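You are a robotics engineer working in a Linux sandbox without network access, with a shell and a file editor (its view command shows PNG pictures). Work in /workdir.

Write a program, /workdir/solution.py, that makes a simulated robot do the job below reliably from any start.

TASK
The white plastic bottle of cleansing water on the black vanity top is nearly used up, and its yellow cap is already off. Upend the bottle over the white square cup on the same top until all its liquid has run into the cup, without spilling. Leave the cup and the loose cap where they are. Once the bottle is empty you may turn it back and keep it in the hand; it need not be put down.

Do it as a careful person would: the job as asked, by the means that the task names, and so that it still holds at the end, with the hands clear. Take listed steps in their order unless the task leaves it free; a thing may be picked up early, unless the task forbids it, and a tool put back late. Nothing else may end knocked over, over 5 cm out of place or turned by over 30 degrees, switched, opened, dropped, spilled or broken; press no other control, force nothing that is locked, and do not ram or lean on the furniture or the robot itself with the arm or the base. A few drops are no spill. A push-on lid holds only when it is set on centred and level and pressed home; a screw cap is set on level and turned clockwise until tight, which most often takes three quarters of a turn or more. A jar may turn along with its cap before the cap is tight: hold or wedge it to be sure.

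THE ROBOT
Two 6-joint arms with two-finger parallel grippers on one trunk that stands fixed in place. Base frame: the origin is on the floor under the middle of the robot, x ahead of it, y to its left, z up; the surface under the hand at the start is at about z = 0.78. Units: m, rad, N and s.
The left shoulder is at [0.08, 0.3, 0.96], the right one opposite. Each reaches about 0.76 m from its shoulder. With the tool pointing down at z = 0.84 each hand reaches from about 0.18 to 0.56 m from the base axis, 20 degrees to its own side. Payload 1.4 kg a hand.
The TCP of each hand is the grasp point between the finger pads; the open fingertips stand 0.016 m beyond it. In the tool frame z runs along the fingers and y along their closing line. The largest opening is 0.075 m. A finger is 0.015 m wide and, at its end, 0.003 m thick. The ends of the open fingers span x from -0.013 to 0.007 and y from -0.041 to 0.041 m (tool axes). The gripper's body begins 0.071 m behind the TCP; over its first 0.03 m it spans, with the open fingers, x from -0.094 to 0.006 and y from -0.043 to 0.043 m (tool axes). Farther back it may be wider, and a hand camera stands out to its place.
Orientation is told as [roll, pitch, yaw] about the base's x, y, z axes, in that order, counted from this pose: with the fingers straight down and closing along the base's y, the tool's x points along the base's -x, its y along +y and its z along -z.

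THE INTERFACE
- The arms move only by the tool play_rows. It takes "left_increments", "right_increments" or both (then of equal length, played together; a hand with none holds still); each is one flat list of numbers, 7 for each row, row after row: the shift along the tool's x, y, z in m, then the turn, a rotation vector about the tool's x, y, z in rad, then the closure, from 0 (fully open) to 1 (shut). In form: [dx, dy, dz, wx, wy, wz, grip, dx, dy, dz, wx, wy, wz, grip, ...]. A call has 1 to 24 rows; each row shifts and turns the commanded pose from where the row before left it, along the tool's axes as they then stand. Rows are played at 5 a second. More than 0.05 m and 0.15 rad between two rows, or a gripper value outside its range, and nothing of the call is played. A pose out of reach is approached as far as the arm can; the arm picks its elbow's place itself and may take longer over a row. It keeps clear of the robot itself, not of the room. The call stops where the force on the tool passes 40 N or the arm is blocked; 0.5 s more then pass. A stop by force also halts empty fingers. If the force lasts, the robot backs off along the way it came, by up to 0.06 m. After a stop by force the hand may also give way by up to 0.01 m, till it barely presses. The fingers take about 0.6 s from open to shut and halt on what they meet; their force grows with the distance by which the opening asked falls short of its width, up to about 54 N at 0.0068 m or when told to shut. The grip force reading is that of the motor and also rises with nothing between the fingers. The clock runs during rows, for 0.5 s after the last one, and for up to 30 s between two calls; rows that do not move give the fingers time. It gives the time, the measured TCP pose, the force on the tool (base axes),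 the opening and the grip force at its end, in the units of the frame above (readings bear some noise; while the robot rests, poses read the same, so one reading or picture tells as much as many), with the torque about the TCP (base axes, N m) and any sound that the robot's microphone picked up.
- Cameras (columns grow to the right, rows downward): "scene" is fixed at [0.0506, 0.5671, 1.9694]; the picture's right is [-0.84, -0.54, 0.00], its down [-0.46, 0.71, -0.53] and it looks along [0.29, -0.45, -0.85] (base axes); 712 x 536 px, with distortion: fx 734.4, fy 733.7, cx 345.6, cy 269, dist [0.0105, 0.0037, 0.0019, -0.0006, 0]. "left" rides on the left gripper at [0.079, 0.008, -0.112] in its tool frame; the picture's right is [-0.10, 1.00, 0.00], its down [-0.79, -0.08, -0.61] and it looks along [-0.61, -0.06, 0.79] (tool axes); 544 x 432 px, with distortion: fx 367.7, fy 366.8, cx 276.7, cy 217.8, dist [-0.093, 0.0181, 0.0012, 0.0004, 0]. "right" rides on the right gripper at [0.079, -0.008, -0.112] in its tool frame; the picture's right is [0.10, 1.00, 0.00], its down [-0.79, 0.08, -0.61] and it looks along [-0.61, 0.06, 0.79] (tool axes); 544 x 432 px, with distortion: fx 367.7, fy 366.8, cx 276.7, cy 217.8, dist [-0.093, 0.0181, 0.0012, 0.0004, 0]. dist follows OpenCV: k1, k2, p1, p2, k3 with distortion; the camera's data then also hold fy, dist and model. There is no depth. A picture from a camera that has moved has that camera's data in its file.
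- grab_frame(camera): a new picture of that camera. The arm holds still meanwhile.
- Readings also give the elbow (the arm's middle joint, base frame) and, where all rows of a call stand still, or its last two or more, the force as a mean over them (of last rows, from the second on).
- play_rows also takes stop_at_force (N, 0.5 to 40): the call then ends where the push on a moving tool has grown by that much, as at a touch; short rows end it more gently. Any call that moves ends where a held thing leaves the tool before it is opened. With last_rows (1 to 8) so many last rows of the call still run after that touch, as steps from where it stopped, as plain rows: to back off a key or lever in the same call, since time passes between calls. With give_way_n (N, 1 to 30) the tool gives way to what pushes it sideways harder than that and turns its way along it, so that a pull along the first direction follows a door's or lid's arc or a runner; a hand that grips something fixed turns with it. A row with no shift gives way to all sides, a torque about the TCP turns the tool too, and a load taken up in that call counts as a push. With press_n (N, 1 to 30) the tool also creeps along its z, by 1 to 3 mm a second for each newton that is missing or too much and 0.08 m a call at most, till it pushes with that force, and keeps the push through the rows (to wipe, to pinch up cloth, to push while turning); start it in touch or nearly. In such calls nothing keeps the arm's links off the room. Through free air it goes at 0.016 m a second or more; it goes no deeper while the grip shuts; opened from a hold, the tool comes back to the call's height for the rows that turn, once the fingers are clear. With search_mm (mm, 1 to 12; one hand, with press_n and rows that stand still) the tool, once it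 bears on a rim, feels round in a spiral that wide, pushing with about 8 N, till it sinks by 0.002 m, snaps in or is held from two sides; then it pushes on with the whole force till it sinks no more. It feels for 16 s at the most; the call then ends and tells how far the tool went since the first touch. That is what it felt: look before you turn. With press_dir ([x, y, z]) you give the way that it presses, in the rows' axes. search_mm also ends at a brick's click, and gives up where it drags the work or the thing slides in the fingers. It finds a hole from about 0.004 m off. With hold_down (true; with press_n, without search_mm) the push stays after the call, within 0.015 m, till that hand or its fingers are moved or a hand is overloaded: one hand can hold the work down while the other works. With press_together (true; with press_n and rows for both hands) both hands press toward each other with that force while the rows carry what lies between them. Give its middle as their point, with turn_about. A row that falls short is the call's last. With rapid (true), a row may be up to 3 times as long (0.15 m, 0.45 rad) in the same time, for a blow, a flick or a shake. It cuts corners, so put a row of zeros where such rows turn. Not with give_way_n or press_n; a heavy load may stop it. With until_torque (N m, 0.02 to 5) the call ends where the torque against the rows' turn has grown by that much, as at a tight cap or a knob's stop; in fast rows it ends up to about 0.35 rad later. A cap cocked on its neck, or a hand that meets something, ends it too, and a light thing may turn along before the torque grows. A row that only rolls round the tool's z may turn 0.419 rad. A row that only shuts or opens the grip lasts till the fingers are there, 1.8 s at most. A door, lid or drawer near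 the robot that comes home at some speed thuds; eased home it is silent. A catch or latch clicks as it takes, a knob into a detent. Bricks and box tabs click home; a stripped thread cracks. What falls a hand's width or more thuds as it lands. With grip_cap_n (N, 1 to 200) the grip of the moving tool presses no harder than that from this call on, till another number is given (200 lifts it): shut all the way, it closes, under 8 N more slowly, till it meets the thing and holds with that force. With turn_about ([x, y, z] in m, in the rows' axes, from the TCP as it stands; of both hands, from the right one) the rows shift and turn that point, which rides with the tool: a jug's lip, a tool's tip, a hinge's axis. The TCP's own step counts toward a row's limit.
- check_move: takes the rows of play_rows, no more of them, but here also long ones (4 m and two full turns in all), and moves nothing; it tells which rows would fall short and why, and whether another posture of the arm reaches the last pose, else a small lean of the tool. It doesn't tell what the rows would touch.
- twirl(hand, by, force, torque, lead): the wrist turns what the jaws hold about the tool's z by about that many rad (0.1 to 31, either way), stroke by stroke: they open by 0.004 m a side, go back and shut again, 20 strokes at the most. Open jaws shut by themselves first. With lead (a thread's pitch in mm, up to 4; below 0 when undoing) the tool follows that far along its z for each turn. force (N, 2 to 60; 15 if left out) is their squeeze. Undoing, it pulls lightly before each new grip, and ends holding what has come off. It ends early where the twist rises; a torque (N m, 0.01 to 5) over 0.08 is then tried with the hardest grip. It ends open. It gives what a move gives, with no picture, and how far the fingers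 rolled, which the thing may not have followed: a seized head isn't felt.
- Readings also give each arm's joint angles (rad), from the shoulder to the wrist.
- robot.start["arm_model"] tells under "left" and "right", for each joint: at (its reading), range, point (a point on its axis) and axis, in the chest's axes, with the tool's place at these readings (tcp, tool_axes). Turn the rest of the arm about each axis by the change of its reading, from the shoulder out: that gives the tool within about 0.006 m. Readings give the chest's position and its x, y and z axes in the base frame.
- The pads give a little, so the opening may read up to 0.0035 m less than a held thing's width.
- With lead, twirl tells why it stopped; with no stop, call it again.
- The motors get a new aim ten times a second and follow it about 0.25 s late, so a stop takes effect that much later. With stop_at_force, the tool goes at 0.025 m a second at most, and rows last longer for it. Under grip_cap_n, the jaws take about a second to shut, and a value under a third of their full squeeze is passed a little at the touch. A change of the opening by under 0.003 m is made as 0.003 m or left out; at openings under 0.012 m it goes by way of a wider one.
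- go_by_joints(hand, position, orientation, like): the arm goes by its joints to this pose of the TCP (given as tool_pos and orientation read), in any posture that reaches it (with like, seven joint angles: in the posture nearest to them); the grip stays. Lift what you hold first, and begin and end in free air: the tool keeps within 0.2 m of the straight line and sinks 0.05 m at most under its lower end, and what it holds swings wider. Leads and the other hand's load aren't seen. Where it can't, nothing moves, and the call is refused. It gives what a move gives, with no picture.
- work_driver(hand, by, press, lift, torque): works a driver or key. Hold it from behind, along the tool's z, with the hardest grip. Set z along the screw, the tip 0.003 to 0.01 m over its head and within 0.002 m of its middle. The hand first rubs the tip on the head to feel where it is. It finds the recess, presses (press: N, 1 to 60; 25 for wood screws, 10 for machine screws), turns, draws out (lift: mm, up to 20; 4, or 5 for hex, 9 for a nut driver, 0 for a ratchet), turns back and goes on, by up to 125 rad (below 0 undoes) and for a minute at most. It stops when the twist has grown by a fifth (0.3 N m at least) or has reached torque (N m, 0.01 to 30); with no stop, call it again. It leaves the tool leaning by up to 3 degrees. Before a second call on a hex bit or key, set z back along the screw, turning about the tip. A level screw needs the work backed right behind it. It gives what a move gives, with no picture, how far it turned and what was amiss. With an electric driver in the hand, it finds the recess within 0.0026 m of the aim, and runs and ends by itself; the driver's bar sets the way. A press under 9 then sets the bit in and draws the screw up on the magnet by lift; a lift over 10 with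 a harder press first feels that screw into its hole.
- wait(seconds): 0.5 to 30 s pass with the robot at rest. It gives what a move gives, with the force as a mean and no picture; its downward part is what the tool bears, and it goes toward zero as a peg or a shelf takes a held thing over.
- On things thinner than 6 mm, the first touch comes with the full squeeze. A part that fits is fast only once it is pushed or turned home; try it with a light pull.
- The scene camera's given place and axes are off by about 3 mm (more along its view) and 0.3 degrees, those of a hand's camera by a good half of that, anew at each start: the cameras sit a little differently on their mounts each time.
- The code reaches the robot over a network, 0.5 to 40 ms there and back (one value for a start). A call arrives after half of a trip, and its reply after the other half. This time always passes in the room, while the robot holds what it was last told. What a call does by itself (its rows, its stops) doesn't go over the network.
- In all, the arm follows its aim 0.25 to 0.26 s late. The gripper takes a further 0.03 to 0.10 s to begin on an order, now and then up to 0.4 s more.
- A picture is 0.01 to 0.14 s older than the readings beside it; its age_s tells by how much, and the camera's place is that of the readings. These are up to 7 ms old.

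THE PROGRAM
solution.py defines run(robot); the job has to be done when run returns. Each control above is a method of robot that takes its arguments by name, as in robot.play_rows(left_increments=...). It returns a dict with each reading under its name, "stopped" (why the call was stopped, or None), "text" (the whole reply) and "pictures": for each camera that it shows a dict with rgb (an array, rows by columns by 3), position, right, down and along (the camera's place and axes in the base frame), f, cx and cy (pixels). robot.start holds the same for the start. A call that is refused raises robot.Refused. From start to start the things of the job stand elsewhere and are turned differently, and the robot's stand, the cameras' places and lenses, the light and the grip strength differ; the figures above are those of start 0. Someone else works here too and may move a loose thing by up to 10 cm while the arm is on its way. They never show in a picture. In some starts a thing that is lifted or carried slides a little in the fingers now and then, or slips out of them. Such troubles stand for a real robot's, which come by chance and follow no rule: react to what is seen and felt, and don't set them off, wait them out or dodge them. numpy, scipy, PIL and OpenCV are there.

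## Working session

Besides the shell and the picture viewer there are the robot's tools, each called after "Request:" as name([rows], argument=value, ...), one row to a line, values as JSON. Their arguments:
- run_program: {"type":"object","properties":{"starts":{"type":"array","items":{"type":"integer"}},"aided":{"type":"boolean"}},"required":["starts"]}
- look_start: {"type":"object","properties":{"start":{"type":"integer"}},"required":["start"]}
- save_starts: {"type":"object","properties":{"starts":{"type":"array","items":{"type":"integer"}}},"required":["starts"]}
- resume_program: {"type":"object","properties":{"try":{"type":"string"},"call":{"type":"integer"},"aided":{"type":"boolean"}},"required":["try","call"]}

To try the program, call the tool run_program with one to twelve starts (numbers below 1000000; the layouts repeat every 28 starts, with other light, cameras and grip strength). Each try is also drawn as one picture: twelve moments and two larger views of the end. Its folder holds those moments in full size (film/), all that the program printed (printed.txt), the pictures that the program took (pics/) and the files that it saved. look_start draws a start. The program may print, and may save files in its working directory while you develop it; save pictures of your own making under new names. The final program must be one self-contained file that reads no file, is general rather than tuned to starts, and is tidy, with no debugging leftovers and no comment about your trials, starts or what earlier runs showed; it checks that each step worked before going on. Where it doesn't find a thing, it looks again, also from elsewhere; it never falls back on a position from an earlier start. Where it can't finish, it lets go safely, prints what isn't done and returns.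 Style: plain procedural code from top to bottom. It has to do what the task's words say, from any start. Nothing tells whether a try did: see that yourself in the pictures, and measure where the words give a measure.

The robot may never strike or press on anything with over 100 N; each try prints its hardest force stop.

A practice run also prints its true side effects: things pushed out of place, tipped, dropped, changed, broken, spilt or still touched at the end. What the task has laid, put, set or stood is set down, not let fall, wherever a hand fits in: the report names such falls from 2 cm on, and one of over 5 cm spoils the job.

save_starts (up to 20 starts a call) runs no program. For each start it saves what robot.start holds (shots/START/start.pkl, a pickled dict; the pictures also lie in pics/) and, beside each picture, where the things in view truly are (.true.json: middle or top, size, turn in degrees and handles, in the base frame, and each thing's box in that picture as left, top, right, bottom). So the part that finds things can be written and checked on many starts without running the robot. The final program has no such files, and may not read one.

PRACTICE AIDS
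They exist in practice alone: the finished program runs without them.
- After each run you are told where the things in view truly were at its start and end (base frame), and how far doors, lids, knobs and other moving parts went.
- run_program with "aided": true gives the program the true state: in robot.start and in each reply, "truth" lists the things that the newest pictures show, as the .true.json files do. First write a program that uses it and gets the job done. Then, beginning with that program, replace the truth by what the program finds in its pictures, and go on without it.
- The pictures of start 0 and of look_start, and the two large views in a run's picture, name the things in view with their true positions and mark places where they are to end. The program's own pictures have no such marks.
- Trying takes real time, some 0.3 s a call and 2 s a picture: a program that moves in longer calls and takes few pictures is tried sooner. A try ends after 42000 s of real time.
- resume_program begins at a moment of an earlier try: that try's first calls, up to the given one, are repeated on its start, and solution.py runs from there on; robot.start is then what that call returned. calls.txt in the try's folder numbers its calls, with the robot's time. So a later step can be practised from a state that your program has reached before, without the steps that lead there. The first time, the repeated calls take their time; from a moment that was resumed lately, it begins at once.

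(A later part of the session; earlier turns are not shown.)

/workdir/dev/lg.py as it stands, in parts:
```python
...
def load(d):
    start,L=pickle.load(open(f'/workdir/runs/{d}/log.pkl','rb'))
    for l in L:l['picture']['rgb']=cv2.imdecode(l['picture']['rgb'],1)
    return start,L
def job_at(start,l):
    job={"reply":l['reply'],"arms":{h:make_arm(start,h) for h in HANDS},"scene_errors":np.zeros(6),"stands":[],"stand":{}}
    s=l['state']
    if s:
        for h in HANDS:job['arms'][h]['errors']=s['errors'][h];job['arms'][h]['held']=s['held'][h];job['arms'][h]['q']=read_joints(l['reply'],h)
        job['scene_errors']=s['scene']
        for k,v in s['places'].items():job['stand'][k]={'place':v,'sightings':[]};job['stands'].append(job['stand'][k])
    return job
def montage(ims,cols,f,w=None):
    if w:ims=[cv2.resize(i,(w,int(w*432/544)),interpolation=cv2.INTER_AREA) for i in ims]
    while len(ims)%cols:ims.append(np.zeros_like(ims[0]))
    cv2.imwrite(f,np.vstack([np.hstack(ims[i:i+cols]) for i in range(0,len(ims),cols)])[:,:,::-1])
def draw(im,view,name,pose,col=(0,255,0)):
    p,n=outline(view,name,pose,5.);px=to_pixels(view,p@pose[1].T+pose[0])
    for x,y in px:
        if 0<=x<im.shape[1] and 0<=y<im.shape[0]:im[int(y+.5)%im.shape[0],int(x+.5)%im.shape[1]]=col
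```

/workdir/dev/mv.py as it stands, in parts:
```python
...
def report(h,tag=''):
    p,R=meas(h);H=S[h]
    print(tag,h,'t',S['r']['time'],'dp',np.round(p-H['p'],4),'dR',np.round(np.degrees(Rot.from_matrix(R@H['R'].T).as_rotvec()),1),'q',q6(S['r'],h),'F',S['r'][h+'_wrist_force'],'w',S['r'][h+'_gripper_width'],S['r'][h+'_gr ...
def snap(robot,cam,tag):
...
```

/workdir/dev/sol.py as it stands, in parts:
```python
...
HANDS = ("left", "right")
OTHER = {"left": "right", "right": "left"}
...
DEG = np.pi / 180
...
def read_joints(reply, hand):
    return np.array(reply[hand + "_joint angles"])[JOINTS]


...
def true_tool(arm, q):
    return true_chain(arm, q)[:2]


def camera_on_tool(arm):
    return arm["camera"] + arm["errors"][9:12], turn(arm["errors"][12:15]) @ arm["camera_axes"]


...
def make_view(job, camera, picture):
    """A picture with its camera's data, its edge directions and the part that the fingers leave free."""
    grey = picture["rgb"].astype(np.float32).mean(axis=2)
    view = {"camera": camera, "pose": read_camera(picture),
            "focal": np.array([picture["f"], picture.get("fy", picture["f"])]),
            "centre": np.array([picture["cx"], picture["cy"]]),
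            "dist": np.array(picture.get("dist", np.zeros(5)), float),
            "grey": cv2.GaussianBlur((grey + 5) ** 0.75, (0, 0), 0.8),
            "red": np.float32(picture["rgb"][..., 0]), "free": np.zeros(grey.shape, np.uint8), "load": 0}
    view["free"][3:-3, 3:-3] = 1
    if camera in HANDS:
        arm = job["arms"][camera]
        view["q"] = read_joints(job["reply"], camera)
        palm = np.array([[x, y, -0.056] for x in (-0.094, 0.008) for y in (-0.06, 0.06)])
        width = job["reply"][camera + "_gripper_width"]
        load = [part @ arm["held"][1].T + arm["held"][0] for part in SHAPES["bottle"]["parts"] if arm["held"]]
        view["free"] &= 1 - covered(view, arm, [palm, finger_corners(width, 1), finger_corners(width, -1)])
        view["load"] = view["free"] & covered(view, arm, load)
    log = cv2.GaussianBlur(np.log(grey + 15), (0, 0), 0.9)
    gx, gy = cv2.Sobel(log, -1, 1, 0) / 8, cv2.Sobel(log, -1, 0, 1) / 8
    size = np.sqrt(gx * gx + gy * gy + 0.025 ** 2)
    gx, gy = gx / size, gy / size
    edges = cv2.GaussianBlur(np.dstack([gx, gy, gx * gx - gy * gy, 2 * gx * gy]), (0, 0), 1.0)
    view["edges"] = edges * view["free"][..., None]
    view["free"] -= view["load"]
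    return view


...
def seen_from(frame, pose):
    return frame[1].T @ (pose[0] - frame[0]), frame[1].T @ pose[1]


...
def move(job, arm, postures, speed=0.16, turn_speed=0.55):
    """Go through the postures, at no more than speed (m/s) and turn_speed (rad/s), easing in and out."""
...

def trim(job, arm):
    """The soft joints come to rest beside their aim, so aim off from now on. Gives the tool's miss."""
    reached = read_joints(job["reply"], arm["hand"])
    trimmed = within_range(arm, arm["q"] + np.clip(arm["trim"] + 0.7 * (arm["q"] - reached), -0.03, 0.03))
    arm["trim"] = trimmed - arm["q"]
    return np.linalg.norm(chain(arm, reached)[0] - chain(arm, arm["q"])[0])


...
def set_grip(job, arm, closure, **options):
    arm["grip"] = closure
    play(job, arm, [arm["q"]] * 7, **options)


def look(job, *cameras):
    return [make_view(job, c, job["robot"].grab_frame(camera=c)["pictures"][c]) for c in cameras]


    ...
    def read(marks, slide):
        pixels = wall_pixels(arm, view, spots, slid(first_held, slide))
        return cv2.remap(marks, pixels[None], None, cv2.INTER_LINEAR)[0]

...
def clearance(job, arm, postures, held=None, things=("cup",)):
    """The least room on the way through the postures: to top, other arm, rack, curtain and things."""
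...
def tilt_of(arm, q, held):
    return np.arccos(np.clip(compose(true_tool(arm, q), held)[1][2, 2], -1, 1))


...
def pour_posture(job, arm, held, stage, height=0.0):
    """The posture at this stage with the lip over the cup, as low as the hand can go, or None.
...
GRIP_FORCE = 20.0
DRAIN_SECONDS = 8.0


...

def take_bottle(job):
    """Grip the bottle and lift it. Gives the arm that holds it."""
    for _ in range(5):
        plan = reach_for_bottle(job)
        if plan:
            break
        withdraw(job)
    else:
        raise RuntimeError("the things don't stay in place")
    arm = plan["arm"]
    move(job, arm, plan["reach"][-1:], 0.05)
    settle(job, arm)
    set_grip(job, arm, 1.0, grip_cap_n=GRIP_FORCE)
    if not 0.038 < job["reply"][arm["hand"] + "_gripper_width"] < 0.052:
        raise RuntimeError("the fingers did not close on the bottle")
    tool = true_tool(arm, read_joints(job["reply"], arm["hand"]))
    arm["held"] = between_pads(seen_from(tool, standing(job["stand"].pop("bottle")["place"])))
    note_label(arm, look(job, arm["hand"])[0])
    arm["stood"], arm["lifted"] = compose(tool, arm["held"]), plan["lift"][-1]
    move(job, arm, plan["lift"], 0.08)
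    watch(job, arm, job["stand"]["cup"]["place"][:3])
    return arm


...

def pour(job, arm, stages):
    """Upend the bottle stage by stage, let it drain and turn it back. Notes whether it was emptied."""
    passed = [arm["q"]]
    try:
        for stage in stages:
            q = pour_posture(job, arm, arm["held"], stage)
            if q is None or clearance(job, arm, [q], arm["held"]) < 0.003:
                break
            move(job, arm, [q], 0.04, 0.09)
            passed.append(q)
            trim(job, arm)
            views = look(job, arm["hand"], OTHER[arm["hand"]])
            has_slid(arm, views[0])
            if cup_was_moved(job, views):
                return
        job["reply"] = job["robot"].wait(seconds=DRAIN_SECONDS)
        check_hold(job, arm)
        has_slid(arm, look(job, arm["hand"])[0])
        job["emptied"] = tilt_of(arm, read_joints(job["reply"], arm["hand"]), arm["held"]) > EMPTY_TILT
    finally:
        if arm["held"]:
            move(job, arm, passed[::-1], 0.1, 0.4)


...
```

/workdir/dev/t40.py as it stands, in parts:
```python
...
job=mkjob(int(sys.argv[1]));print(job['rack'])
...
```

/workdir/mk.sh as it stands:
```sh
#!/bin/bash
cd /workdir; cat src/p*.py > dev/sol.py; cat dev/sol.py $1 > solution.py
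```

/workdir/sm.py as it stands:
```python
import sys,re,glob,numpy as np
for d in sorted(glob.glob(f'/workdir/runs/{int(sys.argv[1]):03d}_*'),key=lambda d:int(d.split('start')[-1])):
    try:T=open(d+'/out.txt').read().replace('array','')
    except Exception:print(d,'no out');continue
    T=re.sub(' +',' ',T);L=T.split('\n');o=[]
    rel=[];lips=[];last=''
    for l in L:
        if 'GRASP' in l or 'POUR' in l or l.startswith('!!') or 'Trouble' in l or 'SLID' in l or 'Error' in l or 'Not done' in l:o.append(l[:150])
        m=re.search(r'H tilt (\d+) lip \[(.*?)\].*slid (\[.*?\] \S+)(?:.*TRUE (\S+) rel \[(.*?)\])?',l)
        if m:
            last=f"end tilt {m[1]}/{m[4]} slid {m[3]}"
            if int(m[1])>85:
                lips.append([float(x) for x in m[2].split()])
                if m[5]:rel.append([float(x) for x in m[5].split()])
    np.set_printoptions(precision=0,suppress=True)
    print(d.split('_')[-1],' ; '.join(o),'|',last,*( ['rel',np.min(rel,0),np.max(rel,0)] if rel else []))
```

Request:
run_program(starts=[36,43], aided=true)

```text
start 36: the program ran to its end; ended at 129 s after 88 calls; force stops 0; side effects: none; picture: runs/020_start36/film.png
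truly, at the start (base frame, m): micellar water bottle middle [0.521, 0.022, 0.846], turned 56.0 degrees; square cup middle [0.607, 0.145, 0.826], turned -158.0 degrees; contour palette lid middle [0.513, -0.325, 0.662], turned to -0.0 degrees (shut 0.0, open 130.0); wide vanity drawer middle [0.572, -0.257, 0.682], slid to 0.024 (shut 0.0, open 0.281); blush palette lid middle [0.504, -0.175, 0.662], turned to -0.0 degrees (shut 0.0, open 130.0); glass plate middle [0.657, -0.409, 0.782], turned -88.0 degrees; top vanity drawer middle [0.592, 0.082, 0.653], slid to 0.0 (shut 0.0, open 0.281); end vanity drawer middle [0.598, -0.624, 0.682], slid to 0.0 (shut 0.0, open 0.281)
truly, at the end (base frame, m): micellar water bottle middle [0.523, 0.025, 0.976], turned 57.0 degrees; square cup middle [0.607, 0.145, 0.826], turned -158.0 degrees; lid middle [0.74, 0.01, 0.789], turned -90.0 degrees; serum cap middle [0.84, -0.039, 0.906], turned -90.0 degrees; eye pencil middle [0.848, 0.106, 1.026], turned -90.0 degrees; night cream cap middle [0.844, 0.011, 0.891], turned -90.0 degrees; blush stick cap middle [0.846, 0.077, 0.897], turned -90.0 degrees; top vanity drawer middle [0.592, 0.082, 0.653], slid to 0.0 (shut 0.0, open 0.281); night cream jar middle [0.844, 0.011, 0.852], turned -90.0 degrees; brow pencil cap middle [0.866, 0.025, 1.063], turned -90.0 degrees; serum bottle middle [0.84, -0.039, 0.857], turned -90.0 degrees; blush stick middle [0.846, 0.077, 0.856], turned -90.0 degrees; trinket box middle [0.875, -0.017, 0.996], turned -90.0 degrees; concealer tube cap middle [0.846, 0.156, 0.913], turned -90.0 degrees; eye pencil cap middle [0.848, 0.142, 1.073], turned -90.0 degrees; pencil tub middle [0.875, 0.079, 1.007], turned -90.0 degrees
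truly, parts that move: contour palette lid turns from 0 (shut) to 130 (open) degrees: -0 at the start, -0 to -0 on the way, -0 at the end; wide vanity drawer slides from 0 (shut) to 281 (open) mm: 24 at the start, 24 to 24 on the way, 24 at the end; blush palette lid turns from 0 (shut) to 130 (open) degrees: -0 at the start, -0 to -0 on the way, -0 at the end; top vanity drawer slides from 0 (shut) to 281 (open) mm: 0 at the start, 0 to 0 on the way, 0 at the end; end vanity drawer slides from 0 (shut) to 281 (open) mm: 0 at the start, 0 to 0 on the way, 0 at the end; palette lid turns from 0 (shut) to 130 (open) degrees: -0 at the start, -0 to -0 on the way, -0 at the end
Done: the bottle was upended over the cup and has drained.

start 43: the program ran to its end; ended at 126 s after 87 calls; force stops 0; side effects: none; picture: runs/020_start43/film.png
truly, at the start (base frame, m): micellar water bottle middle [0.491, -0.013, 0.846], turned -12.0 degrees; square cup middle [0.633, 0.13, 0.826], turned 26.0 degrees; wide vanity drawer middle [0.522, -0.307, 0.682], slid to 0.024 (shut 0.0, open 0.281); blush palette lid middle [0.454, -0.225, 0.662], turned to -0.0 degrees (shut 0.0, open 130.0); contour palette lid middle [0.463, -0.375, 0.662], turned to -0.0 degrees (shut 0.0, open 130.0); glass plate middle [0.607, -0.459, 0.782], turned -88.0 degrees; top vanity drawer middle [0.542, 0.032, 0.653], slid to 0.0 (shut 0.0, open 0.281); lid middle [0.69, -0.04, 0.789], turned -90.0 degrees; foundation cap middle [0.792, 0.158, 0.911], turned -90.0 degrees; foundation bottle middle [0.792, 0.158, 0.862], turned -90.0 degrees; wedge perfume bottle middle [0.817, -0.232, 0.822], turned -90.0 degrees; cuticle oil cap middle [0.816, -0.191, 0.864], turned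 -90.0 degrees; cuticle oil bottle middle [0.816, -0.191, 0.834], turned -90.0 degrees; water jug middle [0.51, 0.71, 0.83], turned -70.0 degrees; concealer tube cap middle [0.796, 0.106, 0.913], turned -90.0 degrees; serum cap middle [0.79, -0.089, 0.906], turned -90.0 degrees
truly, at the end (base frame, m): micellar water bottle middle [0.491, -0.011, 0.975], turned -12.0 degrees; square cup middle [0.633, 0.13, 0.826], turned 26.0 degrees; lid middle [0.69, -0.04, 0.789], turned -90.0 degrees; eye pencil middle [0.798, 0.056, 1.026], turned -90.0 degrees; night cream cap middle [0.794, -0.039, 0.891], turned -90.0 degrees; blush stick cap middle [0.796, 0.027, 0.897], turned -90.0 degrees; serum cap middle [0.79, -0.089, 0.906], turned -90.0 degrees; brow pencil middle [0.816, 0.005, 1.021], turned -90.0 degrees; top vanity drawer middle [0.542, 0.032, 0.653], slid to 0.0 (shut 0.0, open 0.281); concealer tube cap middle [0.796, 0.106, 0.913], turned -90.0 degrees; night cream jar middle [0.794, -0.039, 0.852], turned -90.0 degrees; blush stick middle [0.796, 0.027, 0.856], turned -90.0 degrees; eye pencil cap middle [0.798, 0.092, 1.073], turned -90.0 degrees; brow pencil cap middle [0.816, -0.025, 1.063], turned -90.0 degrees; pencil tub middle [0.825, 0.029, 1.007], turned -90.0 degrees; serum bottle middle [0.79, -0.089, 0.857], turned -90.0 degrees
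truly, parts that move: wide vanity drawer slides from 0 (shut) to 281 (open) mm: 24 at the start, 24 to 24 on the way, 24 at the end; blush palette lid turns from 0 (shut) to 130 (open) degrees: -0 at the start, -0 to -0 on the way, -0 at the end; contour palette lid turns from 0 (shut) to 130 (open) degrees: -0 at the start, -0 to -0 on the way, -0 at the end; top vanity drawer slides from 0 (shut) to 281 (open) mm: 0 at the start, 0 to 0 on the way, 0 at the end; mirror colour key slides from 0 (shut) to 2 (open) mm: -0 at the start, -0 to -0 on the way, -0 at the end; mirror power key slides from 0 (shut) to 2 (open) mm: -0 at the start, -0 to -0 on the way, -0 at the end; end vanity drawer slides from 0 (shut) to 281 (open) mm: 0 at the start, 0 to 0 on the way, 0 at the end; trinket box lid turns from 0 (shut) to 95 (open) degrees: -0 at the start, -0 to -0 on the way, -0 at the end
Done: the bottle was upended over the cup and has drained.
```

```bash
cd /workdir; python sm.py 20 | cut -c1-300; cd dev; python t42.py 020
```

```text
start36 [21 t25] GRASP left 0 20 7.3 ; [48 t69] POUR [ 62. 22.9 -33. 0. ] [ 62. 78.5 -114. 0. ] 18 | end tilt 151/151 slid [0. 0.] 0.0 rel [-2. -2.  0.] [-0.  3.  1.]
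start43 [21 t26] GRASP left 0 20 8.3 ; [47 t68] POUR [ 54. 22.9 -43.2 0. ] [ 54. 78.5 -114. 0. ] 17 | end tilt 148/147 slid [-0. 0.1] 0.1 rel [ 1. -2.  0.] [3. 2. 2.]
```

View /workdir/pics/v.png

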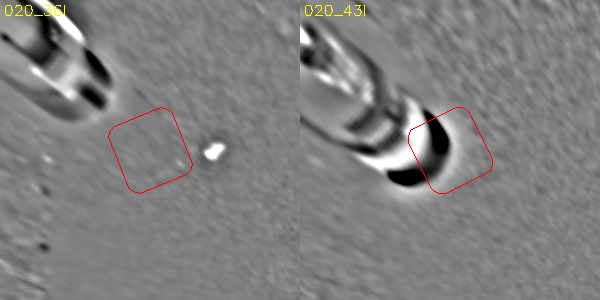

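```bash
cd /workdir && python - <<'E'
p='src/p7_steps.py';s=open(p).read()
a=s.index('def pour(job, arm, stages):');b=s.index('            trim(job, arm)\n            views = look(job, arm["hand"], OTHER[arm["hand"]])\n')
s=s[:a]+'''def next_leg(job, arm, stages):
    """The postures to pass without a halt: the next stage, or all those in which the liquid runs."""
    leg = []
    for stage in stages:
        q = pour_posture(job, arm, arm["held"], stage)
        if q is None or clearance(job, arm, [q], arm["held"]) < 0.003:
            break
        leg.append(q)
        if not FLOW_TILTS[0] < tilt_of(arm, q, arm["held"]) < FLOW_TILTS[1]:
            break
    return leg


def pour(job, arm, stages):
    """Upend the bottle, let it drain and turn it back. Notes whether it was emptied.

    The hand looks after each stage, but sweeps on while the liquid runs: a trickle scatters more than a stream.
    """
    passed = [arm["q"]]
    try:
        while leg := next_leg(job, arm, stages[len(passed) - 1:]):
            speeds = (0.15, 0.3) if len(leg) > 1 else (0.04, 0.09)
            move(job, arm, leg, *speeds)
            passed += leg
'''+s[b:]
s=s.replace('DRAIN_SECONDS = 8.0\n','FLOW_TILTS = (89 * DEG, 120 * DEG)\nDRAIN_SECONDS = 8.0\n')
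open(p,'w').write(s)
E
python --version; ./mk.sh; cat > dev/x3.py <<'E'

def extra(job):
    arm=next(a for a in job['arms'].values() if a['held'])
    move(job,arm,[arm['lifted']],.1)
    look(job,OTHER[arm['hand']],'scene')
    c=job['stand']['cup']['place'][:3];w=job['arms'][OTHER[arm['hand']]]
E
cat dev/sol.py dev/dbg.py dev/x3.py > solution.py
```

```text
Python 3.13.15
```

Request:
run_program(starts=[35,37,46,48,54,55], aided=true)

```text
start 35: the program ran to its end; ended at 194 s after 129 calls; force stops 0; side effects: none; picture: runs/021_start35/film.png
truly, at the start (base frame, m): micellar water bottle middle [0.505, -0.025, 0.846], turned 9.0 degrees; square cup middle [0.654, 0.077, 0.826], turned 132.0 degrees; wide vanity drawer middle [0.522, -0.307, 0.682], slid to 0.024 (shut 0.0, open 0.281); blush palette lid middle [0.454, -0.225, 0.662], turned to -0.0 degrees (shut 0.0, open 130.0); contour palette lid middle [0.463, -0.375, 0.662], turned to -0.0 degrees (shut 0.0, open 130.0); glass plate middle [0.607, -0.459, 0.782], turned -88.0 degrees; top vanity drawer middle [0.542, 0.032, 0.653], slid to 0.0 (shut 0.0, open 0.281); lid middle [0.69, -0.04, 0.789], turned -90.0 degrees; end vanity drawer middle [0.548, -0.674, 0.682], slid to 0.0 (shut 0.0, open 0.281)
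truly, at the end (base frame, m): micellar water bottle middle [0.504, -0.026, 0.975], turned 9.0 degrees; square cup middle [0.654, 0.077, 0.826], turned 132.0 degrees; lid middle [0.69, -0.04, 0.789], turned -90.0 degrees; serum cap middle [0.79, -0.089, 0.906], turned -90.0 degrees; night cream cap middle [0.794, -0.039, 0.891], turned -90.0 degrees; blush stick cap middle [0.796, 0.027, 0.897], turned -90.0 degrees; night cream jar middle [0.794, -0.039, 0.852], turned -90.0 degrees; brow pencil cap middle [0.816, -0.025, 1.063], turned -90.0 degrees; serum bottle middle [0.79, -0.089, 0.857], turned -90.0 degrees; trinket box middle [0.825, -0.067, 0.996], turned -90.0 degrees; blush stick middle [0.796, 0.027, 0.856], turned -90.0 degrees; pencil tub middle [0.825, 0.029, 1.007], turned -90.0 degrees; concealer tube cap middle [0.796, 0.106, 0.913], turned -90.0 degrees; trinket box lid middle [0.825, -0.067, 1.029], turned to -0.0 degrees (shut 0.0, open 95.0); cosmetics rack middle [0.827, 0.042, 1.025], turned -90.0 degrees; concealer tube middle [0.796, 0.076, 0.866], turned -90.0 degrees
truly, parts that move: wide vanity drawer slides from 0 (shut) to 281 (open) mm: 24 at the start, 24 to 24 on the way, 24 at the end; blush palette lid turns from 0 (shut) to 130 (open) degrees: -0 at the start, -0 to -0 on the way, -0 at the end; contour palette lid turns from 0 (shut) to 130 (open) degrees: -0 at the start, -0 to -0 on the way, -0 at the end; top vanity drawer slides from 0 (shut) to 281 (open) mm: 0 at the start, 0 to 0 on the way, 0 at the end; end vanity drawer slides from 0 (shut) to 281 (open) mm: 0 at the start, 0 to 0 on the way, 0 at the end; mirror colour key slides from 0 (shut) to 2 (open) mm: -0 at the start, -0 to -0 on the way, -0 at the end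; mirror power key slides from 0 (shut) to 2 (open) mm: -0 at the start, -0 to -0 on the way, -0 at the end; trinket box lid turns from 0 (shut) to 95 (open) degrees: -0 at the start, -0 to -0 on the way, -0 at the end
Trouble: the bottle slipped out of the fingers|Done: the bottle was upended over the cup and has drained.

start 37: the program ran to its end; ended at 248 s after 169 calls; force stops 0; side effects: polish remover tipped; spilled 9 ml or g; something was spilt; picture: runs/021_start37/film.png
truly, at the start (base frame, m): micellar water bottle middle [0.546, -0.082, 0.846], turned 179.0 degrees; square cup middle [0.628, 0.134, 0.826], turned -156.0 degrees; blush palette lid middle [0.504, -0.225, 0.662], turned to -0.0 degrees (shut 0.0, open 130.0); contour palette lid middle [0.513, -0.375, 0.662], turned to -0.0 degrees (shut 0.0, open 130.0); wide vanity drawer middle [0.572, -0.307, 0.682], slid to 0.024 (shut 0.0, open 0.281); glass plate middle [0.657, -0.459, 0.782], turned -88.0 degrees; top vanity drawer middle [0.592, 0.032, 0.653], slid to 0.0 (shut 0.0, open 0.281); lid middle [0.74, -0.04, 0.789], turned -90.0 degrees
truly, at the end (base frame, m): micellar water bottle middle [0.493, -0.136, 0.804], turned -108.0 degrees; square cup middle [0.628, 0.134, 0.826], turned -156.0 degrees
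truly, parts that move: blush palette lid turns from 0 (shut) to 130 (open) degrees: -0 at the start, -0 to -0 on the way, -0 at the end; contour palette lid turns from 0 (shut) to 130 (open) degrees: -0 at the start, -0 to -0 on the way, -0 at the end; wide vanity drawer slides from 0 (shut) to 281 (open) mm: 24 at the start, 24 to 24 on the way, 24 at the end; top vanity drawer slides from 0 (shut) to 281 (open) mm: 0 at the start, 0 to 0 on the way, 0 at the end; lash case lid turns from 0 (shut) to 100 (open) degrees: -0 at the start, -0 to -0 on the way, -0 at the end; trinket box lid turns from 0 (shut) to 95 (open) degrees: -0 at the start, -0 to -0 on the way, -0 at the end
Trouble: the bottle slipped out of the fingers|Trouble: no upright bottle is in sight|Trouble: no upright bottle is in sight|Trouble: no upright bottle is in sight|Not done: the bottle has not been emptied into the cup.|CRASH f 'extra' in globals():extra(_S['job'])
                            ~~~~~^^^^^^^^^^^
  File "solution.py", line 1227, in extra
    arm=next(a for a in job['arms'].values() if

start 46: the program ran to its end; ended at 136 s after 93 calls; force stops 0; side effects: none; picture: runs/021_start46/film.png
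truly, at the start (base frame, m): micellar water bottle middle [0.671, -0.035, 0.846], turned 9.0 degrees; square cup middle [0.564, 0.103, 0.826], turned 29.0 degrees; blush palette lid middle [0.504, -0.275, 0.662], turned to -0.0 degrees (shut 0.0, open 130.0); wide vanity drawer middle [0.572, -0.357, 0.682], slid to 0.024 (shut 0.0, open 0.281); contour palette lid middle [0.513, -0.425, 0.662], turned to -0.0 degrees (shut 0.0, open 130.0); glass plate middle [0.657, -0.509, 0.782], turned -88.0 degrees; lid middle [0.74, -0.09, 0.789], turned -90.0 degrees; top vanity drawer middle [0.592, -0.018, 0.653], slid to 0.0 (shut 0.0, open 0.281)
truly, at the end (base frame, m): micellar water bottle middle [0.67, -0.03, 0.972], turned 11.0 degrees; square cup middle [0.564, 0.103, 0.826], turned 29.0 degrees; eye pencil middle [0.848, 0.006, 1.026], turned -90.0 degrees; blush stick cap middle [0.846, -0.023, 0.897], turned -90.0 degrees; night cream cap middle [0.844, -0.089, 0.891], turned -90.0 degrees; pencil tub middle [0.875, -0.021, 1.007], turned -90.0 degrees; concealer tube cap middle [0.846, 0.056, 0.913], turned -90.0 degrees; lid middle [0.74, -0.09, 0.789], turned -90.0 degrees; cosmetics rack middle [0.877, -0.008, 1.025], turned -90.0 degrees; eye pencil cap middle [0.848, 0.042, 1.073], turned -90.0 degrees; serum cap middle [0.84, -0.139, 0.906], turned -90.0 degrees; brow pencil cap middle [0.866, -0.075, 1.063], turned -90.0 degrees; blush stick middle [0.846, -0.023, 0.856], turned -90.0 degrees; concealer tube middle [0.846, 0.026, 0.866], turned -90.0 degrees; mascara tube middle [0.884, 0.01, 1.03], turned -90.0 degrees; trinket box middle [0.875, -0.117, 0.996], turned -90.0 degrees
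truly, parts that move: blush palette lid turns from 0 (shut) to 130 (open) degrees: -0 at the start, -0 to -0 on the way, -0 at the end; wide vanity drawer slides from 0 (shut) to 281 (open) mm: 24 at the start, 24 to 24 on the way, 24 at the end; contour palette lid turns from 0 (shut) to 130 (open) degrees: -0 at the start, -0 to -0 on the way, -0 at the end; top vanity drawer slides from 0 (shut) to 281 (open) mm: 0 at the start, 0 to 0 on the way, 0 at the end; palette lid turns from 0 (shut) to 130 (open) degrees: -0 at the start, -0 to -0 on the way, -0 at the end
Done: the bottle was upended over the cup and has drained.

start 48: the program ran to its end; ended at 126 s after 89 calls; force stops 0; side effects: none; picture: runs/021_start48/film.png
truly, at the start (base frame, m): micellar water bottle middle [0.388, -0.067, 0.846], turned 171.0 degrees; square cup middle [0.595, 0.12, 0.826], turned -90.0 degrees; wide vanity drawer middle [0.472, -0.307, 0.682], slid to 0.024 (shut 0.0, open 0.281); contour palette lid middle [0.413, -0.375, 0.662], turned to -0.0 degrees (shut 0.0, open 130.0); blush palette lid middle [0.404, -0.225, 0.662], turned to -0.0 degrees (shut 0.0, open 130.0); contour palette middle [0.413, -0.375, 0.653], turned -99.0 degrees; blush palette middle [0.404, -0.225, 0.653], turned -84.0 degrees; glass plate middle [0.557, -0.459, 0.782], turned -88.0 degrees; top vanity drawer middle [0.492, 0.032, 0.653], slid to 0.0 (shut 0.0, open 0.281); lid middle [0.64, -0.04, 0.789], turned -90.0 degrees; foundation cap middle [0.742, 0.158, 0.911], turned -90.0 degrees; foundation bottle middle [0.742, 0.158, 0.862], turned -90.0 degrees; mirror colour key middle [0.747, -0.42, 0.789], slid to -0.0 (shut 0.0, open 0.002); wedge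 perfume bottle middle [0.767, -0.232, 0.822], turned -90.0 degrees; cuticle oil bottle middle [0.766, -0.191, 0.834], turned -90.0 degrees; mirror power key middle [0.747, -0.456, 0.789], slid to -0.0 (shut 0.0, open 0.002)
truly, at the end (base frame, m): micellar water bottle middle [0.388, -0.071, 0.972], turned 158.0 degrees; square cup middle [0.595, 0.12, 0.826], turned -90.0 degrees; lid middle [0.64, -0.04, 0.789], turned -90.0 degrees; top vanity drawer middle [0.492, 0.032, 0.653], slid to 0.0 (shut 0.0, open 0.281); serum cap middle [0.74, -0.089, 0.906], turned -90.0 degrees; night cream cap middle [0.744, -0.039, 0.891], turned -90.0 degrees; serum bottle middle [0.74, -0.089, 0.857], turned -90.0 degrees; eye pencil middle [0.748, 0.056, 1.026], turned -90.0 degrees; blush stick cap middle [0.746, 0.027, 0.897], turned -90.0 degrees; night cream jar middle [0.744, -0.039, 0.852], turned -90.0 degrees; trinket box middle [0.775, -0.067, 0.996], turned -90.0 degrees; brow pencil cap middle [0.766, -0.025, 1.063], turned -90.0 degrees; trinket box lid middle [0.775, -0.067, 1.029], turned to -0.0 degrees (shut 0.0, open 95.0); blush stick middle [0.746, 0.027, 0.856], turned -90.0 degrees; wide vanity drawer middle [0.472, -0.307, 0.682], slid to 0.024 (shut 0.0, open 0.281); pencil tub middle [0.775, 0.029, 1.007], turned -90.0 degrees
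truly, parts that move: wide vanity drawer slides from 0 (shut) to 281 (open) mm: 24 at the start, 24 to 24 on the way, 24 at the end; contour palette lid turns from 0 (shut) to 130 (open) degrees: -0 at the start, -0 to -0 on the way, -0 at the end; blush palette lid turns from 0 (shut) to 130 (open) degrees: -0 at the start, -0 to -0 on the way, -0 at the end; top vanity drawer slides from 0 (shut) to 281 (open) mm: 0 at the start, 0 to 0 on the way, 0 at the end; mirror colour key slides from 0 (shut) to 2 (open) mm: -0 at the start, -0 to -0 on the way, -0 at the end; mirror power key slides from 0 (shut) to 2 (open) mm: -0 at the start, -0 to -0 on the way, -0 at the end; mirror dimmer key slides from 0 (shut) to 2 (open) mm: -0 at the start, -0 to -0 on the way, -0 at the end; trinket box lid turns from 0 (shut) to 95 (open) degrees: -0 at the start, -0 to -0 on the way, -0 at the end
Done: the bottle was upended over the cup and has drained.

start 54: the program ran to its end; ended at 122 s after 86 calls; force stops 0; side effects: none; picture: runs/021_start54/film.png
truly, at the start (base frame, m): micellar water bottle middle [0.45, 0.061, 0.846], turned -130.0 degrees; square cup middle [0.635, 0.134, 0.826], turned -6.0 degrees; glass plate middle [0.557, -0.409, 0.782], turned -88.0 degrees; wide vanity drawer middle [0.472, -0.257, 0.682], slid to 0.024 (shut 0.0, open 0.281); contour palette lid middle [0.413, -0.325, 0.662], turned to -0.0 degrees (shut 0.0, open 130.0); contour palette middle [0.413, -0.325, 0.653], turned -99.0 degrees; blush palette lid middle [0.404, -0.175, 0.662], turned to -0.0 degrees (shut 0.0, open 130.0); blush palette middle [0.404, -0.175, 0.653], turned -84.0 degrees; top vanity drawer middle [0.492, 0.082, 0.653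], slid to 0.0 (shut 0.0, open 0.281); foundation cap middle [0.742, 0.208, 0.911], turned -90.0 degrees; foundation bottle middle [0.742, 0.208, 0.862], turned -90.0 degrees; mirror colour key middle [0.747, -0.37, 0.789], slid to -0.0 (shut 0.0, open 0.002); mirror power key middle [0.747, -0.406, 0.789], slid to -0.0 (shut 0.0, open 0.002); concealer tube cap middle [0.746, 0.156, 0.913], turned -90.0 degrees; lid middle [0.64, 0.01, 0.789], turned -90.0 degrees; concealer tube middle [0.746, 0.126, 0.866], turned -90.0 degrees
truly, at the end (base frame, m): micellar water bottle middle [0.452, 0.062, 0.972], turned -131.0 degrees; square cup middle [0.635, 0.134, 0.826], turned -6.0 degrees; lid middle [0.64, 0.01, 0.789], turned -90.0 degrees; eye pencil middle [0.748, 0.106, 1.026], turned -90.0 degrees; blush stick cap middle [0.746, 0.077, 0.897], turned -90.0 degrees; night cream cap middle [0.744, 0.011, 0.891], turned -90.0 degrees; serum cap middle [0.74, -0.039, 0.906], turned -90.0 degrees; brow pencil middle [0.766, 0.055, 1.021], turned -90.0 degrees; concealer tube cap middle [0.746, 0.156, 0.913], turned -90.0 degrees; eye pencil cap middle [0.748, 0.142, 1.073], turned -90.0 degrees; blush stick middle [0.746, 0.077, 0.856], turned -90.0 degrees; pencil tub middle [0.775, 0.079, 1.007], turned -90.0 degrees; concealer tube middle [0.746, 0.126, 0.866], turned -90.0 degrees; night cream jar middle [0.744, 0.011, 0.852], turned -90.0 degrees; brow pencil cap middle [0.766, 0.025, 1.063], turned -90.0 degrees; cosmetics rack middle [0.777, 0.092, 1.025], turned -90.0 degrees
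truly, parts that move: wide vanity drawer slides from 0 (shut) to 281 (open) mm: 24 at the start, 24 to 24 on the way, 24 at the end; contour palette lid turns from 0 (shut) to 130 (open) degrees: -0 at the start, -0 to -0 on the way, -0 at the end; blush palette lid turns from 0 (shut) to 130 (open) degrees: -0 at the start, -0 to -0 on the way, -0 at the end; top vanity drawer slides from 0 (shut) to 281 (open) mm: 0 at the start, 0 to 0 on the way, 0 at the end; mirror colour key slides from 0 (shut) to 2 (open) mm: -0 at the start, -0 to -0 on the way, -0 at the end; mirror power key slides from 0 (shut) to 2 (open) mm: -0 at the start, -0 to -0 on the way, -0 at the end; end vanity drawer slides from 0 (shut) to 281 (open) mm: 0 at the start, 0 to 0 on the way, 0 at the end; mirror dimmer key slides from 0 (shut) to 2 (open) mm: -0 at the start, -0 to -0 on the way, -0 at the end
Done: the bottle was upended over the cup and has drained.

start 55: the program ran to its end; ended at 136 s after 96 calls; force stops 0; side effects: none; picture: runs/021_start55/film.png
truly, at the start (base frame, m): micellar water bottle middle [0.586, -0.01, 0.846], turned -53.0 degrees; square cup middle [0.479, 0.044, 0.826], turned -69.0 degrees; wide vanity drawer middle [0.522, -0.307, 0.682], slid to 0.024 (shut 0.0, open 0.281); blush palette lid middle [0.454, -0.225, 0.662], turned to -0.0 degrees (shut 0.0, open 130.0); contour palette lid middle [0.463, -0.375, 0.662], turned to -0.0 degrees (shut 0.0, open 130.0); glass plate middle [0.607, -0.459, 0.782], turned -88.0 degrees; top vanity drawer middle [0.542, 0.032, 0.653], slid to 0.0 (shut 0.0, open 0.281); lid middle [0.69, -0.04, 0.789], turned -90.0 degrees; foundation cap middle [0.792, 0.158, 0.911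], turned -90.0 degrees; foundation bottle middle [0.792, 0.158, 0.862], turned -90.0 degrees; wedge perfume bottle middle [0.817, -0.232, 0.822], turned -90.0 degrees; cuticle oil cap middle [0.816, -0.191, 0.864], turned -90.0 degrees; cuticle oil bottle middle [0.816, -0.191, 0.834], turned -90.0 degrees; concealer tube cap middle [0.796, 0.106, 0.913], turned -90.0 degrees; serum cap middle [0.79, -0.089, 0.906], turned -90.0 degrees; serum bottle middle [0.79, -0.089, 0.857], turned -90.0 degrees
truly, at the end (base frame, m): micellar water bottle middle [0.583, -0.007, 0.975], turned -56.0 degrees; square cup middle [0.479, 0.044, 0.826], turned -69.0 degrees; lid middle [0.69, -0.04, 0.789], turned -90.0 degrees; eye pencil middle [0.798, 0.056, 1.026], turned -90.0 degrees; night cream cap middle [0.794, -0.039, 0.891], turned -90.0 degrees; blush stick cap middle [0.796, 0.027, 0.897], turned -90.0 degrees; serum cap middle [0.79, -0.089, 0.906], turned -90.0 degrees; brow pencil middle [0.816, 0.005, 1.021], turned -90.0 degrees; pencil tub middle [0.825, 0.029, 1.007], turned -90.0 degrees; brow pencil cap middle [0.816, -0.025, 1.063], turned -90.0 degrees; trinket box middle [0.825, -0.067, 0.996], turned -90.0 degrees; cosmetics rack middle [0.827, 0.042, 1.025], turned -90.0 degrees; concealer tube cap middle [0.796, 0.106, 0.913], turned -90.0 degrees; night cream jar middle [0.794, -0.039, 0.852], turned -90.0 degrees; trinket box lid middle [0.825, -0.067, 1.029], turned to -0.0 degrees (shut 0.0, open 95.0); lip gloss middle [0.834, -0.002, 1.024], turned -90.0 degrees
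truly, parts that move: wide vanity drawer slides from 0 (shut) to 281 (open) mm: 24 at the start, 24 to 24 on the way, 24 at the end; blush palette lid turns from 0 (shut) to 130 (open) degrees: -0 at the start, -0 to -0 on the way, -0 at the end; contour palette lid turns from 0 (shut) to 130 (open) degrees: -0 at the start, -0 to -0 on the way, -0 at the end; top vanity drawer slides from 0 (shut) to 281 (open) mm: 0 at the start, 0 to 0 on the way, 0 at the end; mirror colour key slides from 0 (shut) to 2 (open) mm: -0 at the start, -0 to -0 on the way, -0 at the end; mirror power key slides from 0 (shut) to 2 (open) mm: -0 at the start, -0 to -0 on the way, -0 at the end; end vanity drawer slides from 0 (shut) to 281 (open) mm: 0 at the start, 0 to 0 on the way, 0 at the end; trinket box lid turns from 0 (shut) to 95 (open) degrees: -0 at the start, -0 to -0 on the way, -0 at the end
Done: the bottle was upended over the cup and has drained.
```

```bash
cd /workdir; python sm.py 21 | cut -c1-520; python - <<'E'
import pickle,numpy as np
np.set_printoptions(precision=3,suppress=True,linewidth=200)
for s in (35,37):
    P=pickle.load(open(f'runs/021_start{s}/plays.pkl','rb'))
    i=next(k for k,p in enumerate(P) if p['held'] or .04<p['w']<.05)
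    for p in P[i-1:i+5]:print(s,p['n'],p['hand'],p['t'],len(p['path']),p['w'],p['force'],p['held'])
E
grep -n -B3 -A6 "slipped" runs/021_start37/out.txt | cut -c1-200 | head -24; sed -n 34,44p runs/021_start37/calls.txt | cut -c1-260; ls runs/021_start37/film
```

```text
start35 [21 t26] GRASP left 0 20 8.6 ; !!STOP 42 stopped in row 5 (left hand): the held thing left the tool; the commanded pose is now the measured one [] ; PRINT Trouble: the bottle slipped out of the fingers ; [66 t93] GRASP left 0 20 8.6 ; [94 t137] POUR [ 46. -22.9 53.3 0. ] [ 35. -78.5 114. 0.8] 16 | end tilt 137/137 slid [ 0.3 -0.3] -2.6 rel [-2.  3.  0.] [0. 4. 1.]
start37 [21 t26] GRASP left 0 20 7.7 ; !!STOP 40 stopped in row 7 (left hand): the held thing left the tool; the commanded pose is now the measured one [] ; PRINT Trouble: the bottle slipped out of the fingers ; PRINT Trouble: no upright bottle is in sight ; PRINT Trouble: no upright bottle is in sight ; PRINT Trouble: no upright bottle is in sight ; PRINT Not done: the bottle has not been emptied into the cup. | 
start46 [21 t26] GRASP left 25 20 8.3 ; [52 t73] POUR [ 62. 22.9 -33. 0. ] [ 62. 78.5 -114. 0. ] 18 | end tilt 152/151 slid [ 0.1 -0.2] 0.2 rel [-2. -2. -0.] [-0.  3.  1.]
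start48 [21 t25] GRASP left -20 20 9.3 ; [48 t65] POUR [ 54. 22.9 -43.2 0. ] [ 54. 78.5 -114. 0. ] 17 | end tilt 147/146 slid [-0. 0.8] -1.0 rel [-2. -4.  0.] [-1.  1.  2.]
start54 [21 t25] GRASP left -30 20 9.3 ; [48 t65] POUR [ 46. -22.9 53.3 0. ] [ 35. -78.5 114. 0.8] 16 | end tilt 139/139 slid [-0. 0.] -0.0 rel [-2. -0.  2.] [-0.  2.  3.]
start55 [21 t26] GRASP right 20 20 7.1 ; [50 t69] H tilt 65 lip [-14.9 3.6 128.5] miss 4.4 slid [3.5 1.1] 1.2 fit 0.82 w 45.2 SLID TRUE 64 rel [-1.4 0.8 3.2] ; [55 t73] POUR [ 62. -22.9 33. 0. ] [ 62. -78.5 114. 0. ] 18 | end tilt 152/151 slid [0.7 0.1] 1.4 rel [-2. -3.  3.] [1. 1. 4.]
35 39 left 56.9 4 0.0749 [-2.3, 1.8, -0.2] False
35 40 left 58.8 7 0.045 [1.0, -0.3, -0.1] False
35 42 left 60.7 11 0.0216 [3.2, 0.3, -0.8] False
35 43 left 63.1 7 0.0746 [0.1, 1.4, -1.6] False
35 44 left 65.0 7 0.0746 [0.0, 0.6, -2.6] False
35 45 left 68.8 16 0.0746 [0.4, -1.0, -1.0] False
37 37 left 55.9 4 0.0749 [-3.8, 3.1, 1.5] False
37 38 left 57.9 7 0.0483 [-0.3, 0.0, -0.6] False
37 40 left 60.4 11 0.0281 [-3.4, 2.1, -0.3] False
37 41 left 62.7 7 0.0749 [-0.3, -0.6, -0.2] False
37 42 left 64.5 6 0.0749 [0.3, -0.1, -2.4] False
37 43 left 68.6 18 0.0749 [1.5, -0.3, 0.9] False
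16-  adjust {'bottle': array([ 0.7, -0. ]), 'cup': array([2.8, 0.9])} 0.6s
17-  settled [-0.4 -0.2 -0.3]
18-!!STOP 40 stopped in row 7 (left hand): the held thing left the tool; the commanded pose is now the measured one []
19:PRINT Trouble: the bottle slipped out of the fingers
20-[64 t92]  locate bottle NOT FOUND
21-[64 t92]  locate cup #2 l0.72/7.4 l0.80/6.2 l0.86/5.9 l0.90/4.5 l0.83/4.3 r0.83/3.9 r0.86/6.3 r0.82/4.6 s0.80/3.9 7.6s
22-[85 t126]  locate bottle NOT FOUND
23-PRINT Trouble: no upright bottle is in sight
24-[106 t153]  locate bottle NOT FOUND
25-[106 t153]  locate cup #3 l0.74/7.1 l0.80/6.3 l0.86/6.0 l0.90/4.6 l0.83/4.6 r0.84/4.0 r0.85/6.2 r0.82/4.6 s0.80/3.8 7.3s
34 53.4 s grab_frame
35 53.4 s grab_frame
36 53.5 s grab_frame
37 55.9 s play_rows
38 57.9 s play_rows
39 57.9 s grab_frame
40 60.4 s play_rows
41 62.7 s play_rows
42 64.5 s play_rows
43 68.6 s play_rows
44 70.9 s play_rows
00_0s.png
01_16s.png
02_41s.png
03_60s.png
04_83s.png
05_104s.png
06_126s.png
07_141s.png
08_164s.png
09_197s.png
10_225s.png
11_248s.png
```

View /workdir/runs/021_start37/film.png

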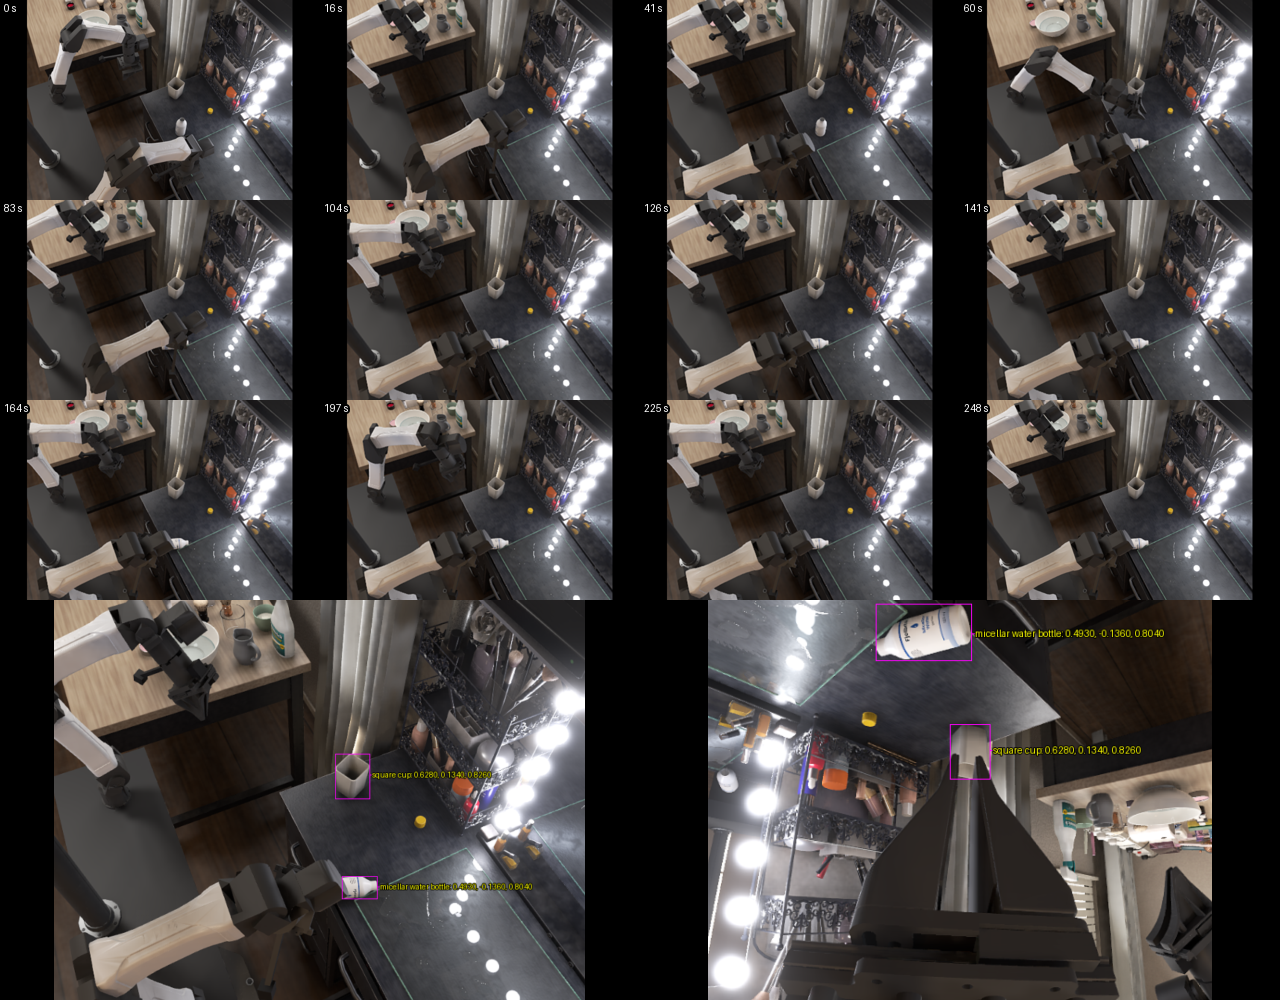

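```bash
cd /workdir/dev; cat > t49.py <<'E'
from lg import *
import glob
ims=[]
for d in sorted(glob.glob('/workdir/runs/02[1-9]*')+glob.glob('/workdir/runs/018*')):
    d=d.split('/')[-1];start,L=load(d)
    for i,l in enumerate(L):
        own=next((h for h in HANDS if l['state'] and l['state']['held'][h] is not None),None)
        if own:break
    r=l['reply'];r2=L[i+1]['reply'];h=l['state']['held'][own]
    print(d,own,r[own+'_gripper_width'],r[own+'_gripper_force'],'next',r2[own+'_gripper_width'],r2[own+'_gripper_force'],np.round(h[0]*1e3,1))
    if d[-2:] in('35','37','54','46') and d[:3]=='021':
        im=l['picture']['rgb'].copy();job=job_at(start,l);v=make_view(job,own,l['picture']);draw(im,v,'bottle',seen_from(camera_on_tool(job['arms'][own]),h))
        im=np.ascontiguousarray(im[20:420,130:430]);cv2.putText(im,d[-2:],(3,20),0,.7,(255,255,0),2);ims.append(im)
montage(ims,4,'/workdir/pics/v.png')
E
python t49.py
```

```text
018_start26 left 0.0467 10.6 next 0.0457 17.0 [74.9 -0.  28.6]
018_start36 left 0.047 12.9 next 0.0463 16.0 [68.5  0.  30.1]
018_start39 right 0.0474 5.9 next 0.0459 16.4 [73.7 -0.  28.7]
018_start43 left 0.048 0.0 next 0.046 16.1 [68.9  0.  30. ]
018_start44 left 0.0483 0.5 next 0.046 16.5 [68.7  0.  29.9]
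018_start7 left 0.0452 19.3 next 0.0448 17.7 [71.1 -0.  29.5]
021_start35 left 0.045 18.0 next 0.0268 0.0 [71.7  0.  28.9]
021_start37 left 0.0483 0.2 next 0.0426 0.1 [70.8 -0.  30. ]
021_start46 left 0.0484 0.3 next 0.0449 16.5 [69.8 -0.  29.2]
021_start48 left 0.0481 0.0 next 0.0464 16.7 [70.   0.  29.4]
021_start54 left 0.0464 10.0 next 0.0456 17.2 [73.4 -0.  28.1]
021_start55 right 0.0482 0.0 next 0.0455 16.0 [70.1 -0.  29.9]
```

View /workdir/pics/v.png

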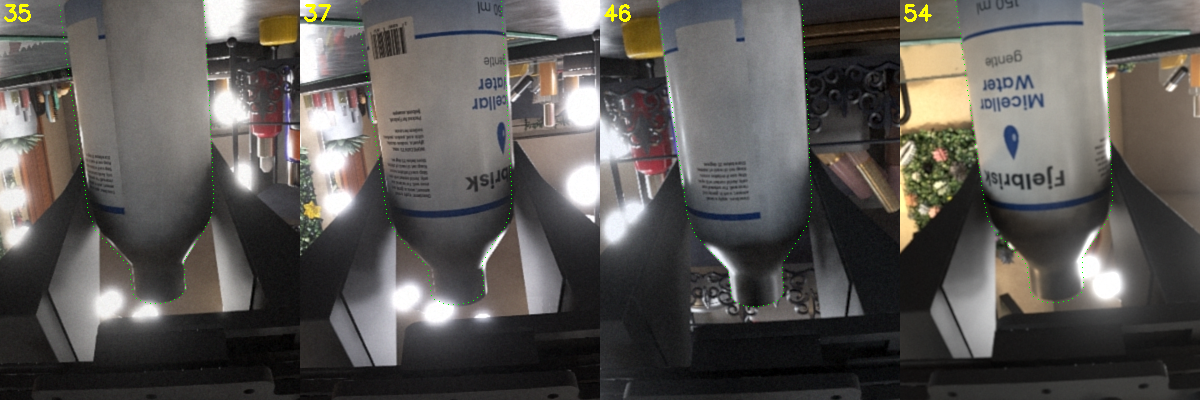

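```bash
cd /workdir && python - <<'E'
p='src/p7_steps.py';s=open(p).read()
old=s[s.index('    set_grip(job, arm, 1.0, grip_cap_n=GRIP_FORCE)\n'):s.index('    tool = true_tool(arm, read_joints(job["reply"], arm["hand"]))\n    arm["held"] = between')]
s=s.replace(old,'    close_on_bottle(job, arm)\n')
s=s.replace('''def take_bottle(job):''','''def close_on_bottle(job, arm):
    """Shut the fingers until they have come to rest on the bottle and squeeze it."""
    width = job["reply"][arm["hand"] + "_gripper_width"]
    for _ in range(4):
        set_grip(job, arm, 1.0, grip_cap_n=GRIP_FORCE)
        before, width = width, job["reply"][arm["hand"] + "_gripper_width"]
        squeeze = job["reply"][arm["hand"] + "_gripper_force"]
        if before - width < 0.005 and 0.038 < width < 0.052 and squeeze > GRIP_FORCE / 2:
            return
    raise RuntimeError("the fingers did not close on the bottle")


def take_bottle(job):''')
open(p,'w').write(s)
E
./mk.sh; cat > dev/x3.py <<'E'

def extra(job):
    for arm in job['arms'].values():
        if arm['held']:
            move(job,arm,[arm['lifted']],.1)
            look(job,OTHER[arm['hand']],'scene')
E
cat dev/sol.py dev/dbg.py dev/x3.py > solution.py; cd dev; python t42.py 021
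```

```text
021_start37 StopIteration()
```

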